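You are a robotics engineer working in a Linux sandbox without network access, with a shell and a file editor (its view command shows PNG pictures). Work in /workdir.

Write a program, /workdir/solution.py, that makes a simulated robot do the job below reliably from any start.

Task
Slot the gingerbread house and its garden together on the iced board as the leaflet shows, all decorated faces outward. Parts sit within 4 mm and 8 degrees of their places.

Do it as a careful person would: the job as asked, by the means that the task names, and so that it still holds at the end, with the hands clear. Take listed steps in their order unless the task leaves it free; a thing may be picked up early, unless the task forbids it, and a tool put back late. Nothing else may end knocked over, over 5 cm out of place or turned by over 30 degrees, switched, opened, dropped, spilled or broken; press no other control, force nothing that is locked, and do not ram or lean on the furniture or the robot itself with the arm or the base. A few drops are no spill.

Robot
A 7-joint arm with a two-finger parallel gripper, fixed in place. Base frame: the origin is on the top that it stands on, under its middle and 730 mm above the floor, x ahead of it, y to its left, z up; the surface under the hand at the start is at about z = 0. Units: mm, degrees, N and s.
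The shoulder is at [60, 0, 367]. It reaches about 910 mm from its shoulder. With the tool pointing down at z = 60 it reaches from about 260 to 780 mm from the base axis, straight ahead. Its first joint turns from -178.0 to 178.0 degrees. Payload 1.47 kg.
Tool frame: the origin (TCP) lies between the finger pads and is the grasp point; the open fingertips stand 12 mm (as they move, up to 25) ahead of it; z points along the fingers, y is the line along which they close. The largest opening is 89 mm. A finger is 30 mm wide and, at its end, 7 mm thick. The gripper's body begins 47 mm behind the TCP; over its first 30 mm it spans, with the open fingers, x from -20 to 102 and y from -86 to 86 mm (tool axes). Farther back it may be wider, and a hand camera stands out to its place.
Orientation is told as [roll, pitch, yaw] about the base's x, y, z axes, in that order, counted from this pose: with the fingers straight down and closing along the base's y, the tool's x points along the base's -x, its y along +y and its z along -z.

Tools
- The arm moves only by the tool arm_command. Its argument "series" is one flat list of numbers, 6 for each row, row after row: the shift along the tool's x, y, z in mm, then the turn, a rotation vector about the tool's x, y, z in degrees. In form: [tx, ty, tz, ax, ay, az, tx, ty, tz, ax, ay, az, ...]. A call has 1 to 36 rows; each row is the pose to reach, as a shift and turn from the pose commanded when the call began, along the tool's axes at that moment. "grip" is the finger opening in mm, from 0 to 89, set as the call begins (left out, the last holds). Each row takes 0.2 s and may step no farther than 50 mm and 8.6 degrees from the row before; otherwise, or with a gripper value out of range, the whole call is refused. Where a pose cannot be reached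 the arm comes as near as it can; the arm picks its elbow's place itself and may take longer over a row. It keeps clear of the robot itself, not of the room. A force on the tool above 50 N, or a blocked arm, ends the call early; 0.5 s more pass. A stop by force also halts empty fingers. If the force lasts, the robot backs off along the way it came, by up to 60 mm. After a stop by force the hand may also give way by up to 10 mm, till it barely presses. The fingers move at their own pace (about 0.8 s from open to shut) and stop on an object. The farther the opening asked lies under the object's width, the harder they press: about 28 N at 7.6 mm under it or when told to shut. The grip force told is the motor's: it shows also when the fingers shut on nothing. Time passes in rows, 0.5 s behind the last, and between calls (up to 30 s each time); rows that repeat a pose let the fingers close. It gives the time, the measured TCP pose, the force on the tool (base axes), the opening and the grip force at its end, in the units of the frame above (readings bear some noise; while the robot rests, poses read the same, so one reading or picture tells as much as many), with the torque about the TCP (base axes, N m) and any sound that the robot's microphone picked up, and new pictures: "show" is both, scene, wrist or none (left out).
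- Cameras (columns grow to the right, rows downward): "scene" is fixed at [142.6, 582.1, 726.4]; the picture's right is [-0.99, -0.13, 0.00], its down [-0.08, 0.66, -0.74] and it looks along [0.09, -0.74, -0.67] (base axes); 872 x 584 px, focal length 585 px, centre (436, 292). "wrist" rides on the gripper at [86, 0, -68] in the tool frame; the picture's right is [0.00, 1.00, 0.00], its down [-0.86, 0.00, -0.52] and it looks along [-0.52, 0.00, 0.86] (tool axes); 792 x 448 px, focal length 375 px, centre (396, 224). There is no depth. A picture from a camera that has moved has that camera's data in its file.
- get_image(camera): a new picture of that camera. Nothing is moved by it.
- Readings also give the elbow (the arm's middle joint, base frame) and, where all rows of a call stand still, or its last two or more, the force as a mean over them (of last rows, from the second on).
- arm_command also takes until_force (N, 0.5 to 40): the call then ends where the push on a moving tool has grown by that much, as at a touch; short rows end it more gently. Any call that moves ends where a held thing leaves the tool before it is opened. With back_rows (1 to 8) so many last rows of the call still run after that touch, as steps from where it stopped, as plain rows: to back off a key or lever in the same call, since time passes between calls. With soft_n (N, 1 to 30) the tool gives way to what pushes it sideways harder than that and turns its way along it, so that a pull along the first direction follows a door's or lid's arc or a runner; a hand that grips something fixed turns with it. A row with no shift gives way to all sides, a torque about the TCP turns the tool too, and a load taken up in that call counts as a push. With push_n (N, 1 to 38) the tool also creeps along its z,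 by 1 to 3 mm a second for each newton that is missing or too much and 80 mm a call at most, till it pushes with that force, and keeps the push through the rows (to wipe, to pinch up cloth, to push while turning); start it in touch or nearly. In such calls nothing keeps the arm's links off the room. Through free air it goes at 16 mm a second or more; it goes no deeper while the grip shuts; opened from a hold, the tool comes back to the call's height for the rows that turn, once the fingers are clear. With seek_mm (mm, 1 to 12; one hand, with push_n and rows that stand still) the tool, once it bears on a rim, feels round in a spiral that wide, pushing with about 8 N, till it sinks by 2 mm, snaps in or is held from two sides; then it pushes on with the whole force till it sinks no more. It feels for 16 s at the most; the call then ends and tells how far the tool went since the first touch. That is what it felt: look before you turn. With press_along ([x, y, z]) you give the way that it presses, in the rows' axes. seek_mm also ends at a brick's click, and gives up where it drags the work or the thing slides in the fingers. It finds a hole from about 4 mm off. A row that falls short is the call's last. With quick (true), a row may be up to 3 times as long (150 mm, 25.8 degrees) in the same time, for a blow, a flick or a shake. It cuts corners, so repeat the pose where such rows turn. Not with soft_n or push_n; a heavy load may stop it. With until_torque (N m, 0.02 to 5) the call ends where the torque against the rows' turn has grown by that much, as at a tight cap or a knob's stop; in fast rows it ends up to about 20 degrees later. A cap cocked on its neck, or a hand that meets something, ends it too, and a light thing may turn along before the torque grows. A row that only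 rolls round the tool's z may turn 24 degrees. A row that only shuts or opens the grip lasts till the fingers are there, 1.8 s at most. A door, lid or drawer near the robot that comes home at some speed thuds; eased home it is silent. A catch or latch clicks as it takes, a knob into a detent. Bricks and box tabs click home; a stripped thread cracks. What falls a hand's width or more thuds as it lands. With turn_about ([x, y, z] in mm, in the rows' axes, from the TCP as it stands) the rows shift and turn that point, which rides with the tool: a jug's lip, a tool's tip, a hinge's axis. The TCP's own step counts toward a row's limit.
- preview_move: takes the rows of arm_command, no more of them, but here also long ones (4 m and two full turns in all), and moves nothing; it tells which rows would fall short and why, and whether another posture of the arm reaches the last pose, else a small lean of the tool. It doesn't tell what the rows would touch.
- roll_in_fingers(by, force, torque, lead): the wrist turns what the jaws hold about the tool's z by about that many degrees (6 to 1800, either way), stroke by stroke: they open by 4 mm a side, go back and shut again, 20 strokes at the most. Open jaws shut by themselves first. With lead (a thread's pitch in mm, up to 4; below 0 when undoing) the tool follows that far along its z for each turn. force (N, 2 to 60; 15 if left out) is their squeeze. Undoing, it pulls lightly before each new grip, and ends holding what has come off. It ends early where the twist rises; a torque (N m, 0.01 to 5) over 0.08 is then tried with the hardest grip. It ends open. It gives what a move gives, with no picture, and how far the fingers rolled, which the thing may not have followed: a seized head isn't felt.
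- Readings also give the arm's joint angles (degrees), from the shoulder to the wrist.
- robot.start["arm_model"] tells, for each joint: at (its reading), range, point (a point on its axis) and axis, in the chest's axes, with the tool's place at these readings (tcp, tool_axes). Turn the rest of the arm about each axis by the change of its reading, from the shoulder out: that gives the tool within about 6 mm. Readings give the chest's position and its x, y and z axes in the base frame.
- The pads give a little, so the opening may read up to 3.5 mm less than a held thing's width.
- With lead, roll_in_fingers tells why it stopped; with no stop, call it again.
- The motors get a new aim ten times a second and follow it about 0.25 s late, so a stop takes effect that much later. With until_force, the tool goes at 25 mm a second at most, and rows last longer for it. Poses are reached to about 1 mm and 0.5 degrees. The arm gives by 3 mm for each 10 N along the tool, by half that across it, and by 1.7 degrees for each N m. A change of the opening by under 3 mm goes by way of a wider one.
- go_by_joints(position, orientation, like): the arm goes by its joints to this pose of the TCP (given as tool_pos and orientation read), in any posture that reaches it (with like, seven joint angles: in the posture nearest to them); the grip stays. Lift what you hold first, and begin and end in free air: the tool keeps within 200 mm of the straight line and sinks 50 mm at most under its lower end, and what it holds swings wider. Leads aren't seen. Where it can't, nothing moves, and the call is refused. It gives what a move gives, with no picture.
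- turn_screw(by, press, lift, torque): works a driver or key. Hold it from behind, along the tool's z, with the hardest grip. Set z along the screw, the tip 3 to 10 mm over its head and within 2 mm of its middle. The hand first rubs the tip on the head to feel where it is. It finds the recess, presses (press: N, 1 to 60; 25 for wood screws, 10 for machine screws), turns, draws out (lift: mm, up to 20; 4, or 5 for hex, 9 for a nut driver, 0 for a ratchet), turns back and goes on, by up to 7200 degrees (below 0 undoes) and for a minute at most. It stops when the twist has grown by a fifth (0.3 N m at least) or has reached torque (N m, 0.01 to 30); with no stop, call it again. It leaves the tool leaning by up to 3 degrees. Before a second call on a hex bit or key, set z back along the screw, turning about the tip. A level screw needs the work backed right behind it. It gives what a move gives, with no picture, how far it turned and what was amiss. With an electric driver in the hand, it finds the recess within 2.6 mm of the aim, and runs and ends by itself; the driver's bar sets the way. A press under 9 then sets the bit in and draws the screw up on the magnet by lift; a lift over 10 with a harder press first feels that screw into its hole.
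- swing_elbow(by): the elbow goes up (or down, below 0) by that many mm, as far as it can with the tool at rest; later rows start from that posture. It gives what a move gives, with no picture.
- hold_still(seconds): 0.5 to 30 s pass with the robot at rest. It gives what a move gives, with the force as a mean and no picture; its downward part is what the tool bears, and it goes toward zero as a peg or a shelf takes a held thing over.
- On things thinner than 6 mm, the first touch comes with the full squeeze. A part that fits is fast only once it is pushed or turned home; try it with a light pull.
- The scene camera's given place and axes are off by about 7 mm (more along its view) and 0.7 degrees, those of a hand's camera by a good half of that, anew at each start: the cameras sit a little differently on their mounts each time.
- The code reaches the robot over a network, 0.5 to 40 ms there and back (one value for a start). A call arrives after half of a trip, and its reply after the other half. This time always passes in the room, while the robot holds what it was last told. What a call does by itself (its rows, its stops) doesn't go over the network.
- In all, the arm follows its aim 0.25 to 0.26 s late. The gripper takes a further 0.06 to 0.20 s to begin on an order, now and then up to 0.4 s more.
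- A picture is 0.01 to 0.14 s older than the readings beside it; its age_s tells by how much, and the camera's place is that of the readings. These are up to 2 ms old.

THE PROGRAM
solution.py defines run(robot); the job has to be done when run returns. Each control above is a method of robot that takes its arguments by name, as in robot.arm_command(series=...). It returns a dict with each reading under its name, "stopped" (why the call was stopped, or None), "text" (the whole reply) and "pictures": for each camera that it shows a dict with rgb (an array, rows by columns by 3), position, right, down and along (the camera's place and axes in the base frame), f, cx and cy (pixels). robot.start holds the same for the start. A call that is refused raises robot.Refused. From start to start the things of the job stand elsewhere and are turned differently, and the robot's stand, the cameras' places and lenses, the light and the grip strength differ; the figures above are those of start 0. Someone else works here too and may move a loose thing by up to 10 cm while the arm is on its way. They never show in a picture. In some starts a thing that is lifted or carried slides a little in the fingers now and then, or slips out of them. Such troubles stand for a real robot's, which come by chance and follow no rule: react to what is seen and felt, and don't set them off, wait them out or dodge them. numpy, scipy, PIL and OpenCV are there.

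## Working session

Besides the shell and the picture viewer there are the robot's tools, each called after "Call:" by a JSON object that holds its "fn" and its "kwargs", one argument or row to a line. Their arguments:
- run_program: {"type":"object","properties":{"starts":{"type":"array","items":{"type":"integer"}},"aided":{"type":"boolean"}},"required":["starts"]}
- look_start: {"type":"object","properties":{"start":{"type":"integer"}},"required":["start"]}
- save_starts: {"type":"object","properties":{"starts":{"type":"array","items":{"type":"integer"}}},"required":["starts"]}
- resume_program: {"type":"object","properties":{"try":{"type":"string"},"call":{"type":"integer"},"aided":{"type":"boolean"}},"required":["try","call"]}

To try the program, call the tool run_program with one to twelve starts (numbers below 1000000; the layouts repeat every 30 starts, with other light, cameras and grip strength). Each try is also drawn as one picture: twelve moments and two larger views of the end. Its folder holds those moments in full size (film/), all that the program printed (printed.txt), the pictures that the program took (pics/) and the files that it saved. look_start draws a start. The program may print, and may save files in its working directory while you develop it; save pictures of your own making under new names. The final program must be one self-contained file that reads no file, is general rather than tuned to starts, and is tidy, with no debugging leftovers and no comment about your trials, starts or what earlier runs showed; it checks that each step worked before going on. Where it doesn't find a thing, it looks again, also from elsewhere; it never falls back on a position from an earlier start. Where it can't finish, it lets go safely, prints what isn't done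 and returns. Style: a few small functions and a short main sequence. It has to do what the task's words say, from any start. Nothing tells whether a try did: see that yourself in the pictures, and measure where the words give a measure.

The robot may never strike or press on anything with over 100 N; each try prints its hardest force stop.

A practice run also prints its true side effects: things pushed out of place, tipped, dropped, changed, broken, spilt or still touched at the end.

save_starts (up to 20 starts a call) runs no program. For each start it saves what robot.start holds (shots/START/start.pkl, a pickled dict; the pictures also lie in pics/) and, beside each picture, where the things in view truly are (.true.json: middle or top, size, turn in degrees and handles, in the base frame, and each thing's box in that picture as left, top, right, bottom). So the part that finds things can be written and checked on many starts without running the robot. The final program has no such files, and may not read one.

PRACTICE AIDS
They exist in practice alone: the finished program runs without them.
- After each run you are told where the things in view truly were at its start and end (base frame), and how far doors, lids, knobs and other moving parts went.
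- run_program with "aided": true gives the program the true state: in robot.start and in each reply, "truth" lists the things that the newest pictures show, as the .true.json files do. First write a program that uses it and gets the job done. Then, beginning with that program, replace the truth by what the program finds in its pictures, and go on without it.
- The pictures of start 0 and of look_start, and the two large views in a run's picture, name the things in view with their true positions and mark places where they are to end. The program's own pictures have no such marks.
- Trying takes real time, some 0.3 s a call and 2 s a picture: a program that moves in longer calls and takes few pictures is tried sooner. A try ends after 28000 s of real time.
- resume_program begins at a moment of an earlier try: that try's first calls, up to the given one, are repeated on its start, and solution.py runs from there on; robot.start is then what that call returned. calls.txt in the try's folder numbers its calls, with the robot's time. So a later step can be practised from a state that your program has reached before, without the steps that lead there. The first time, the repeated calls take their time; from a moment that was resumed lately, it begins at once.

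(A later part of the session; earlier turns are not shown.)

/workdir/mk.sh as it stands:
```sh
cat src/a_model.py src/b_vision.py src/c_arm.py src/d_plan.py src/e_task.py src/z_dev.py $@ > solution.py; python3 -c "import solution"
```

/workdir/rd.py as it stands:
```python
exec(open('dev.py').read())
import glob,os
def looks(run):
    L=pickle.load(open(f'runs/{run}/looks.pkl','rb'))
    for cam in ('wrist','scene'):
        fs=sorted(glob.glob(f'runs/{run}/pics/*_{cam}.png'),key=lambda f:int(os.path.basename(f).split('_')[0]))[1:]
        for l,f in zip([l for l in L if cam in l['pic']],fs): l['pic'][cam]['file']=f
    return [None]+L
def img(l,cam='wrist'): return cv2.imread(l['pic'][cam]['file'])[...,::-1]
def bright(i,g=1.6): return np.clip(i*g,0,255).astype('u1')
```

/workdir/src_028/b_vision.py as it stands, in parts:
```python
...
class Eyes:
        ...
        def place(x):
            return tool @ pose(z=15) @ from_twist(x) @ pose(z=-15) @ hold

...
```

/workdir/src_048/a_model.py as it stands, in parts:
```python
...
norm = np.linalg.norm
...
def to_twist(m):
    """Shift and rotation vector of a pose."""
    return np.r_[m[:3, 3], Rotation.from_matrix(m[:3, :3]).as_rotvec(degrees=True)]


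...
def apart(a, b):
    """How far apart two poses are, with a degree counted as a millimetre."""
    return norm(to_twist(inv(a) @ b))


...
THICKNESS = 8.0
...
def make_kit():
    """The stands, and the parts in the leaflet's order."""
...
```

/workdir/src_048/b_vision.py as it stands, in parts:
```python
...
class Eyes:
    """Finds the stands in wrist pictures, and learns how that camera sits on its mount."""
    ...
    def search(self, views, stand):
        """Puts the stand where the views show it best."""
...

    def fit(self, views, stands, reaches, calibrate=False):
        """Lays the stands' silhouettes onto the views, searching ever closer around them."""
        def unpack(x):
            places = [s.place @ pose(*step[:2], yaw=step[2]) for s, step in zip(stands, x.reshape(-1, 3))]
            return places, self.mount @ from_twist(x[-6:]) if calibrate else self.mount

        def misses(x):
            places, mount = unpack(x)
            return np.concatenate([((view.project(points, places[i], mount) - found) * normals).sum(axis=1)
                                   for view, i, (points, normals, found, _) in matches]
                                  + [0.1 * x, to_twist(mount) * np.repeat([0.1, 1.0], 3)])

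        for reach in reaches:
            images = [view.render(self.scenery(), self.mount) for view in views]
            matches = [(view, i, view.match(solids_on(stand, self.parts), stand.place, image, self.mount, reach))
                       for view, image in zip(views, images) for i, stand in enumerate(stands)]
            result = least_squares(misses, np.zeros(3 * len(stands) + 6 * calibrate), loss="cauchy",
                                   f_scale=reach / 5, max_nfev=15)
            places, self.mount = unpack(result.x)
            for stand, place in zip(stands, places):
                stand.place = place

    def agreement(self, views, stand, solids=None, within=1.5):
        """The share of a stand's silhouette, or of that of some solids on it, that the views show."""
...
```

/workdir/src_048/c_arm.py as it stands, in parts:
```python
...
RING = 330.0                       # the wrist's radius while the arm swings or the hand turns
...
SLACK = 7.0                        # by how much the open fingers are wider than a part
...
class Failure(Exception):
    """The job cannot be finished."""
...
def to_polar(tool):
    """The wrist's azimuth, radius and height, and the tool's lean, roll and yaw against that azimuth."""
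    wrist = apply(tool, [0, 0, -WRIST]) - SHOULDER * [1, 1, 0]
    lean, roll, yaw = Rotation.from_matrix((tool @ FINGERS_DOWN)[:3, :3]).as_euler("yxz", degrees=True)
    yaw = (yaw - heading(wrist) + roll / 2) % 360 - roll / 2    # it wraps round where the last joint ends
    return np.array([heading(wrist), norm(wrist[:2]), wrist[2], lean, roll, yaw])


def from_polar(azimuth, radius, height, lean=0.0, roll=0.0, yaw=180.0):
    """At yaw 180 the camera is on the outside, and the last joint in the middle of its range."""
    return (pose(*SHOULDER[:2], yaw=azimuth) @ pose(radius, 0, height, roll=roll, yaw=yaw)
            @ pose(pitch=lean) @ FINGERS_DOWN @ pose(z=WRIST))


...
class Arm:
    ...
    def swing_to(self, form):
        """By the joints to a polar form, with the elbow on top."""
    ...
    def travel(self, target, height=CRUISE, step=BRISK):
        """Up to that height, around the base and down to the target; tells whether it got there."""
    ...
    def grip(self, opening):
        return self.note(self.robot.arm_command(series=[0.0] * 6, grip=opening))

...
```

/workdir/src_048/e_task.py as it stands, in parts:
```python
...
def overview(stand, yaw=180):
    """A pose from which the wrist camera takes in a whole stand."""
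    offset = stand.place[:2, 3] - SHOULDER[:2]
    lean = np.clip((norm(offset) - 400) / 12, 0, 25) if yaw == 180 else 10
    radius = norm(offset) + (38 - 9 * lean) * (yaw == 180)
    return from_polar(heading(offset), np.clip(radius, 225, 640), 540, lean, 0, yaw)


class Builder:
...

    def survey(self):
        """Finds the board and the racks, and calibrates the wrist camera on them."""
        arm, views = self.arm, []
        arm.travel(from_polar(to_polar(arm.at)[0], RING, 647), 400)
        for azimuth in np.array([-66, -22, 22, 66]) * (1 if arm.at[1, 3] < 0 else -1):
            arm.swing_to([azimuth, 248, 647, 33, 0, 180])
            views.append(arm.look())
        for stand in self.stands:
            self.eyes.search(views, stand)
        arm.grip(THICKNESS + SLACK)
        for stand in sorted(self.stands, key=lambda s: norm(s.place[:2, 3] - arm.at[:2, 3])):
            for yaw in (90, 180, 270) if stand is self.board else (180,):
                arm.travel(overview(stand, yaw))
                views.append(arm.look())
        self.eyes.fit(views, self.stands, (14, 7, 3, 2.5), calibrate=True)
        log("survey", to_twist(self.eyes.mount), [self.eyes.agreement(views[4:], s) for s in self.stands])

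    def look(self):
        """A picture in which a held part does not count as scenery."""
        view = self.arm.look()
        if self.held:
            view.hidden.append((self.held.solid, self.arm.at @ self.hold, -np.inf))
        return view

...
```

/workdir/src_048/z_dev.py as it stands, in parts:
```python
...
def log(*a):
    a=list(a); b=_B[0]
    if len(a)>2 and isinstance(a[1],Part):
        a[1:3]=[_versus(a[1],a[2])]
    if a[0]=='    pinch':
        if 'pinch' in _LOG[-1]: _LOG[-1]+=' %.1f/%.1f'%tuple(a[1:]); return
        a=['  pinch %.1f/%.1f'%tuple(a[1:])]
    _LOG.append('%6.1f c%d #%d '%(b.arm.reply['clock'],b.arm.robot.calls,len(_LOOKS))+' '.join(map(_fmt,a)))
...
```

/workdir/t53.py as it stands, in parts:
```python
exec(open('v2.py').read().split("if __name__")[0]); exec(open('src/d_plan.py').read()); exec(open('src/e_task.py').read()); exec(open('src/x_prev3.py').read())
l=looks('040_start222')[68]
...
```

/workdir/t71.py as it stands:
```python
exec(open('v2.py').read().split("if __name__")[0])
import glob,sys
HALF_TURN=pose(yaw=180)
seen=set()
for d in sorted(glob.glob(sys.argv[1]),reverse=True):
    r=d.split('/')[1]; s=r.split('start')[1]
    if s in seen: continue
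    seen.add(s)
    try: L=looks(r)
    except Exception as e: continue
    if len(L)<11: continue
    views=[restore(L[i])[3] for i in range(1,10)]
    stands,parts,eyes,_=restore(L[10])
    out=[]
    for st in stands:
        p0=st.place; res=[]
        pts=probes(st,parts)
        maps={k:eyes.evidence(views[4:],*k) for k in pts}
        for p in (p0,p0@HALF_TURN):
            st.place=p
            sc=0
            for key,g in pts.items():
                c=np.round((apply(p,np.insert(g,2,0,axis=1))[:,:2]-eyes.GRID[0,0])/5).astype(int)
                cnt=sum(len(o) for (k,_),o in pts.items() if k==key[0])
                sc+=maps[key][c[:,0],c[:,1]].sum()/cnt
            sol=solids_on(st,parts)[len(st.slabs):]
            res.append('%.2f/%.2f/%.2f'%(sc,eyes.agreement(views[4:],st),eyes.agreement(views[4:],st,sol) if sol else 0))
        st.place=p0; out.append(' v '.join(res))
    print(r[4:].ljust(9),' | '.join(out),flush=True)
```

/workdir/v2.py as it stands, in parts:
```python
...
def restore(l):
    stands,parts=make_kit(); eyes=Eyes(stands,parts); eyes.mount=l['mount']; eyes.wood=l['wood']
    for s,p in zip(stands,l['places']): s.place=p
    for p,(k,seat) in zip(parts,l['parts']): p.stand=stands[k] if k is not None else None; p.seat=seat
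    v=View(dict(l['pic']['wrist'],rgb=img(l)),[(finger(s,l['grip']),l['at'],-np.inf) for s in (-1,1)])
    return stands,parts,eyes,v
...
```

```bash
cd /workdir && sed -i 's|/5).astype(int)|/5).astype(int).clip(0,[199,359])|' t71.py && time python3 t71.py 'runs/04[0-8]_*/looks.pkl' | sed 's|/0.00||g'
```

```text
start266  2.96/0.96 v 0.97/0.96 | 2.50/0.92/0.93 v 2.32/0.71/0.63 | 2.48/0.85/0.89 v 2.11/0.52/0.29
start264  2.94/0.91 v 1.00/0.91 | 2.15/0.61/0.54 v 2.53/0.88/0.90 | 2.30/0.89/0.88 v 1.89/0.50/0.29
start261  2.84/0.97 v 0.91/0.97 | 2.35/0.94/0.96 v 2.00/0.77/0.74 | 2.36/0.93/0.91 v 1.92/0.60/0.42
start249  2.81/0.86 v 0.82/0.86 | 2.28/0.91/0.94 v 1.95/0.64/0.59 | 1.81/0.92/0.89 v 1.48/0.53/0.29
start248  2.95/0.94 v 1.01/0.94 | 2.52/0.89/0.89 v 2.22/0.63/0.56 | 2.36/0.94/0.92 v 2.01/0.53/0.30
start240  2.85/0.94 v 0.89/0.94 | 2.55/0.87/0.89 v 2.36/0.72/0.68 | 2.25/0.91/0.87 v 1.73/0.54/0.30
start234  2.96/0.92 v 1.00/0.92 | 2.58/0.90/0.92 v 2.20/0.64/0.56 | 2.19/0.93/0.90 v 1.75/0.54/0.30
start218  2.98/0.94 v 1.00/0.94 | 2.52/0.92/0.94 v 2.20/0.65/0.59 | 2.17/0.90/0.89 v 1.79/0.50/0.29
start14   2.71/0.89 v 0.80/0.89 | 2.37/0.91/0.93 v 1.97/0.70/0.66 | 2.33/0.91/0.89 v 1.91/0.51/0.32
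start1    2.90/0.88 v 0.90/0.88 | 2.43/0.85/0.89 v 2.11/0.65/0.62 | 2.06/0.92/0.95 v 1.73/0.41/0.24
start6    2.79/0.95 v 0.80/0.95 | 2.41/0.91/0.96 v 1.97/0.70/0.69 | 1.93/0.90/0.88 v 1.61/0.50/0.27
start229  2.93/0.94 v 0.95/0.94 | 2.71/0.88/0.96 v 2.23/0.62/0.58 | 2.20/0.93/0.90 v 2.06/0.58/0.39
start85   2.98/0.91 v 0.96/0.91 | 2.51/0.85/0.90 v 2.26/0.62/0.59 | 2.03/0.88/0.93 v 1.61/0.37/0.25
start7    2.83/0.90 v 0.86/0.90 | 2.54/0.92/0.94 v 2.15/0.61/0.49 | 1.93/0.89/0.89 v 1.60/0.48/0.34
start64   2.72/0.92 v 0.81/0.92 | 2.55/0.88/0.94 v 2.13/0.64/0.62 | 1.79/0.90/0.89 v 1.50/0.49/0.25
start20   2.80/0.91 v 0.86/0.91 | 2.46/0.88/0.96 v 2.02/0.61/0.57 | 1.90/0.89/0.87 v 1.54/0.43/0.20
start17   2.93/0.91 v 0.94/0.91 | 2.52/0.87/0.89 v 2.14/0.66/0.63 | 2.28/0.94/0.92 v 1.98/0.59/0.37
start238  2.96/0.92 v 0.92/0.92 | 2.21/0.74/0.85 v 1.91/0.50/0.50 | 2.24/0.88/0.90 v 1.71/0.45/0.26
start237  2.93/0.84 v 0.89/0.84 | 2.57/0.88/0.93 v 2.20/0.67/0.66 | 2.22/0.92/0.95 v 1.67/0.50/0.39
start235  2.97/0.92 v 0.95/0.92 | 2.59/0.83/0.87 v 2.28/0.61/0.57 | 2.13/0.92/0.94 v 1.71/0.44/0.28
start233  2.91/0.90 v 0.95/0.90 | 2.41/0.87/0.91 v 2.08/0.67/0.64 | 2.36/0.91/0.90 v 2.01/0.49/0.27
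start232  2.89/0.89 v 0.90/0.89 | 2.55/0.87/0.88 v 2.13/0.65/0.51 | 1.80/0.87/0.90 v 1.56/0.39/0.25
start227  2.89/0.92 v 0.92/0.92 | 2.50/0.85/0.88 v 2.09/0.63/0.61 | 2.26/0.93/0.90 v 2.04/0.59/0.37
start223  2.98/0.95 v 1.00/0.95 | 2.43/0.88/0.94 v 2.16/0.61/0.57 | 2.09/0.91/0.90 v 1.84/0.45/0.25
start222  2.87/0.95 v 0.94/0.95 | 2.57/0.85/0.97 v 2.20/0.60/0.59 | 2.01/0.91/0.90 v 1.60/0.47/0.25
start220  2.93/0.94 v 0.94/0.94 | 2.42/0.86/0.88 v 2.11/0.65/0.57 | 2.25/0.87/0.86 v 1.82/0.45/0.29
start230  2.82/0.92 v 0.87/0.92 | 2.39/0.86/0.94 v 2.00/0.61/0.59 | 2.11/0.92/0.93 v 1.73/0.43/0.20
start228  2.96/0.93 v 0.96/0.93 | 2.42/0.88/0.90 v 2.07/0.69/0.65 | 2.17/0.92/0.91 v 1.89/0.48/0.31
start216  2.80/0.95 v 0.83/0.95 | 2.40/0.91/0.93 v 2.10/0.68/0.63 | 2.06/0.93/0.93 v 1.78/0.51/0.28
start215  2.94/0.89 v 0.97/0.89 | 2.60/0.89/0.93 v 2.31/0.68/0.64 | 2.11/0.94/0.96 v 1.69/0.49/0.37
start214  2.72/0.90 v 0.84/0.90 | 2.60/0.88/0.93 v 2.22/0.65/0.63 | 1.89/0.91/0.92 v 1.66/0.47/0.24
start213  2.93/0.92 v 0.92/0.92 | 2.56/0.86/0.92 v 2.23/0.68/0.68 | 2.25/0.93/0.95 v 1.89/0.44/0.29
start212  2.87/0.94 v 0.91/0.94 | 2.51/0.85/0.92 v 2.20/0.60/0.62 | 2.28/0.90/0.86 v 1.80/0.54/0.33
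start211  2.91/0.90 v 0.90/0.90 | 2.52/0.88/0.95 v 2.21/0.66/0.66 | 1.93/0.92/0.93 v 1.62/0.44/0.23
real	0m26.582s
user	0m25.495s
sys	0m0.298s
```

```bash
cd /workdir && python3 - <<'E'
s=open('src/b_vision.py').read()
s=s.replace('''    def fit(self, views, stands, reaches, calibrate=False):''','''    def search_anew(self, views):
        """Puts all stands where the views show them best, wherever they were thought to be."""
        for stand in self.stands:
            stand.place = None
            self.search(views, stand)

    def fit(self, views, stands, reaches, calibrate=False):''')
open('src/b_vision.py','w').write(s)
s=open('src/e_task.py').read()
a=s.index('    def survey(self):'); b=s.index('    def look(self):')
s=s[:a]+'''    def sweep(self, azimuths):
        """Pictures of the table from high up, taken in these directions."""
        arm = self.arm
        arm.travel(from_polar(to_polar(arm.at)[0], RING, 647), 400)
        for azimuth in sorted(azimuths, reverse=arm.at[1, 3] >= 0):
            arm.swing_to([azimuth, 248, 647, 33, 0, 180])
            yield arm.look()

    def close_ups(self):
        """Pictures of each stand."""
        arm = self.arm
        arm.grip(THICKNESS + SLACK)
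        for stand in sorted(self.stands, key=lambda s: norm(s.place[:2, 3] - arm.at[:2, 3])):
            for yaw in (90, 180, 270) if stand is self.board else (180,):
                arm.travel(overview(stand, yaw))
                yield arm.look()

    def survey(self):
        """Finds the board and the racks, and calibrates the wrist camera on them."""
        eyes, far = self.eyes, []
        for azimuths in (range(-66, 67, 44), range(-88, 89, 44)):
            far += self.sweep(azimuths)
            eyes.search_anew(far)
            near = list(self.close_ups())
            eyes.fit(far + near, self.stands, (14, 7, 3), calibrate=True)
            eyes.search_anew(near)    # only from near by is it certain which way round a rack stands
            eyes.fit(far + near, self.stands, (3, 2.5), calibrate=True)
            log("survey", to_twist(eyes.mount), [eyes.agreement(near, s) for s in self.stands])
            if all(eyes.agreement(near, stand) > 0.66 for stand in self.stands):
                return
        raise Failure("the board and the two racks are not all to be seen")

'''+s[b:]
s=s.replace("reverse=arm.at[1, 3] >= 0","reverse=bool(arm.at[1, 3] >= 0)")
open('src/e_task.py','w').write(s)
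E
cat > t72.py <<'E'
exec(open('v2.py').read().split("if __name__")[0])
import glob,sys,time
seen=set()
for d in sorted(glob.glob(sys.argv[1]),reverse=True):
    r=d.split('/')[1]; s=r.split('start')[1]
    if s in seen: continue
    seen.add(s)
    L=looks(r)
    if len(L)<11: continue
    views=[restore(L[i])[3] for i in range(1,10)]
    t=time.process_time()
    stands,parts=make_kit(); eyes=Eyes(stands,parts); far,near=views[:4],views[4:]
    eyes.search_anew(far)
    eyes.fit(far+near,stands,(14,7,3),calibrate=True)
    eyes.search_anew(near)
    eyes.fit(far+near,stands,(3,2.5),calibrate=True)
    print(r[4:].ljust(9),'%.0fs'%(time.process_time()-t),'mount %.1f'%apart(eyes.mount,L[10]['mount']),' | '.join('%.1f %.2f'%(apart(st.place,p),eyes.agreement(near,st)) for st,p in zip(stands,L[10]['places'])),flush=True)
E
time python3 t72.py 'runs/04[0-8]_*/looks.pkl'
```

```text
start266  8s mount 0.0 0.0 0.96 | 0.0 0.92 | 0.0 0.85
start264  7s mount 0.3 0.1 0.91 | 180.0 0.87 | 0.1 0.89
start261  7s mount 0.1 0.0 0.97 | 0.0 0.94 | 0.0 0.92
start249  7s mount 0.0 0.0 0.85 | 0.0 0.91 | 0.0 0.92
start248  7s mount 0.0 0.0 0.94 | 0.0 0.89 | 0.0 0.94
start240  7s mount 0.0 0.0 0.94 | 0.0 0.87 | 0.0 0.91
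start234  7s mount 0.0 0.0 0.92 | 0.0 0.90 | 0.0 0.93
start218  7s mount 0.0 0.0 0.94 | 0.0 0.92 | 0.0 0.90
start14   7s mount 0.0 0.0 0.89 | 0.0 0.91 | 0.0 0.91
start1    7s mount 0.0 0.0 0.88 | 0.0 0.85 | 0.0 0.92
start6    9s mount 0.0 0.0 0.95 | 0.0 0.91 | 0.0 0.90
start229  8s mount 0.0 0.0 0.94 | 0.0 0.88 | 0.0 0.93
start85   7s mount 0.2 0.0 0.91 | 0.0 0.85 | 0.0 0.88
start7    7s mount 0.0 0.0 0.90 | 0.0 0.92 | 0.0 0.89
start64   8s mount 0.0 0.0 0.92 | 0.0 0.88 | 0.0 0.90
start20   7s mount 0.0 0.0 0.91 | 0.0 0.88 | 0.0 0.88
start17   7s mount 0.0 0.0 0.91 | 0.0 0.86 | 0.0 0.94
start238  7s mount 0.0 0.0 0.92 | 0.0 0.74 | 0.0 0.89
start237  7s mount 0.1 0.0 0.84 | 0.0 0.88 | 0.0 0.93
start235  7s mount 0.1 0.0 0.92 | 0.0 0.83 | 0.0 0.92
start233  7s mount 0.0 0.0 0.90 | 0.0 0.87 | 0.0 0.91
start232  7s mount 0.0 0.0 0.89 | 0.0 0.87 | 0.0 0.87
start227  7s mount 0.0 0.0 0.92 | 0.0 0.85 | 0.0 0.93
start223  7s mount 0.0 0.0 0.95 | 0.0 0.88 | 0.0 0.91
start222  7s mount 0.0 0.0 0.95 | 0.0 0.86 | 0.0 0.91
start220  7s mount 0.1 0.1 0.94 | 0.1 0.86 | 0.0 0.87
start230  7s mount 0.0 0.0 0.92 | 0.0 0.86 | 0.0 0.92
start228  8s mount 0.0 0.0 0.93 | 0.0 0.87 | 0.0 0.91
start216  9s mount 0.0 0.0 0.95 | 0.0 0.91 | 0.0 0.92
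start215  7s mount 0.0 0.0 0.89 | 0.0 0.89 | 0.0 0.94
start214  7s mount 0.0 0.0 0.90 | 0.0 0.87 | 0.0 0.91
start213  8s mount 0.0 0.0 0.91 | 0.0 0.86 | 0.0 0.93
start212  8s mount 0.0 0.0 0.94 | 0.0 0.85 | 0.0 0.90
start211  8s mount 0.0 0.0 0.90 | 0.0 0.88 | 0.0 0.92
real	3m52.218s
user	4m17.789s
sys	0m0.519s
```

```bash
cd /workdir && python3 v2.py 045_start238 5,9,10,11 0.5
```

```text
(no output)
```

View /workdir/v/a.png

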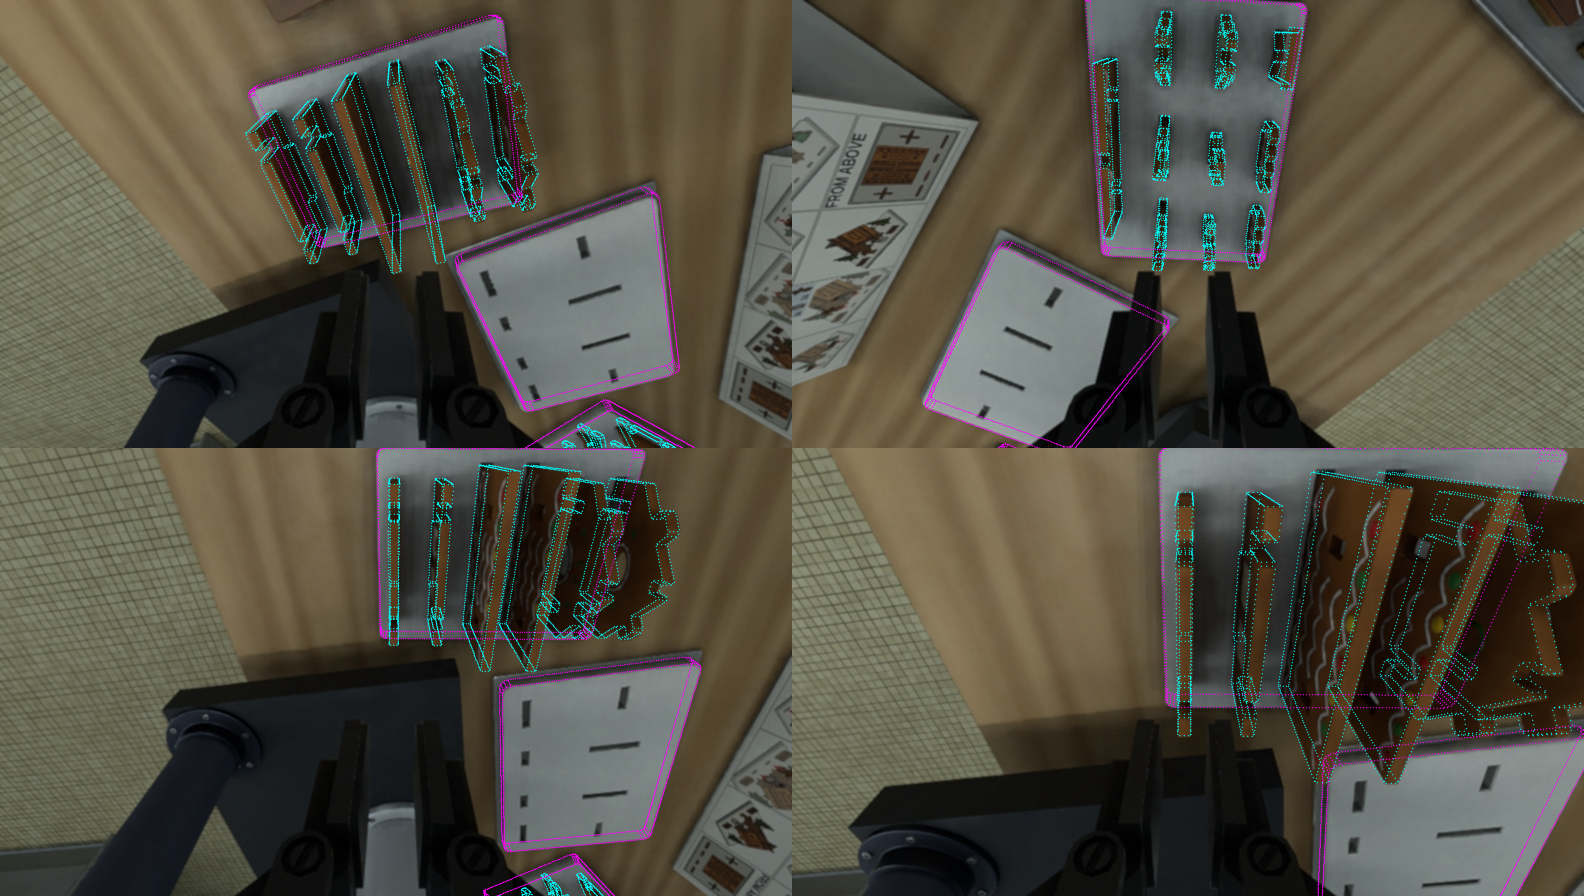

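```bash
cd /workdir && sed -i 's/eyes.agreement(near, stand) > 0.66/eyes.agreement(near, stand) > 0.55/' src/e_task.py && sh mk.sh && cat > mkfinal.sh <<'E'
cat src/a_model.py src/b_vision.py src/c_arm.py src/d_plan.py src/e_task.py | grep -vE '^\s*log\(' > ${1:-final.py}
python3 -m py_compile ${1:-final.py}; grep -n 'log(' ${1:-final.py} | grep -v np.log; wc -l ${1:-final.py}
E
sh mkfinal.sh
```

```text
1089 final.py
```

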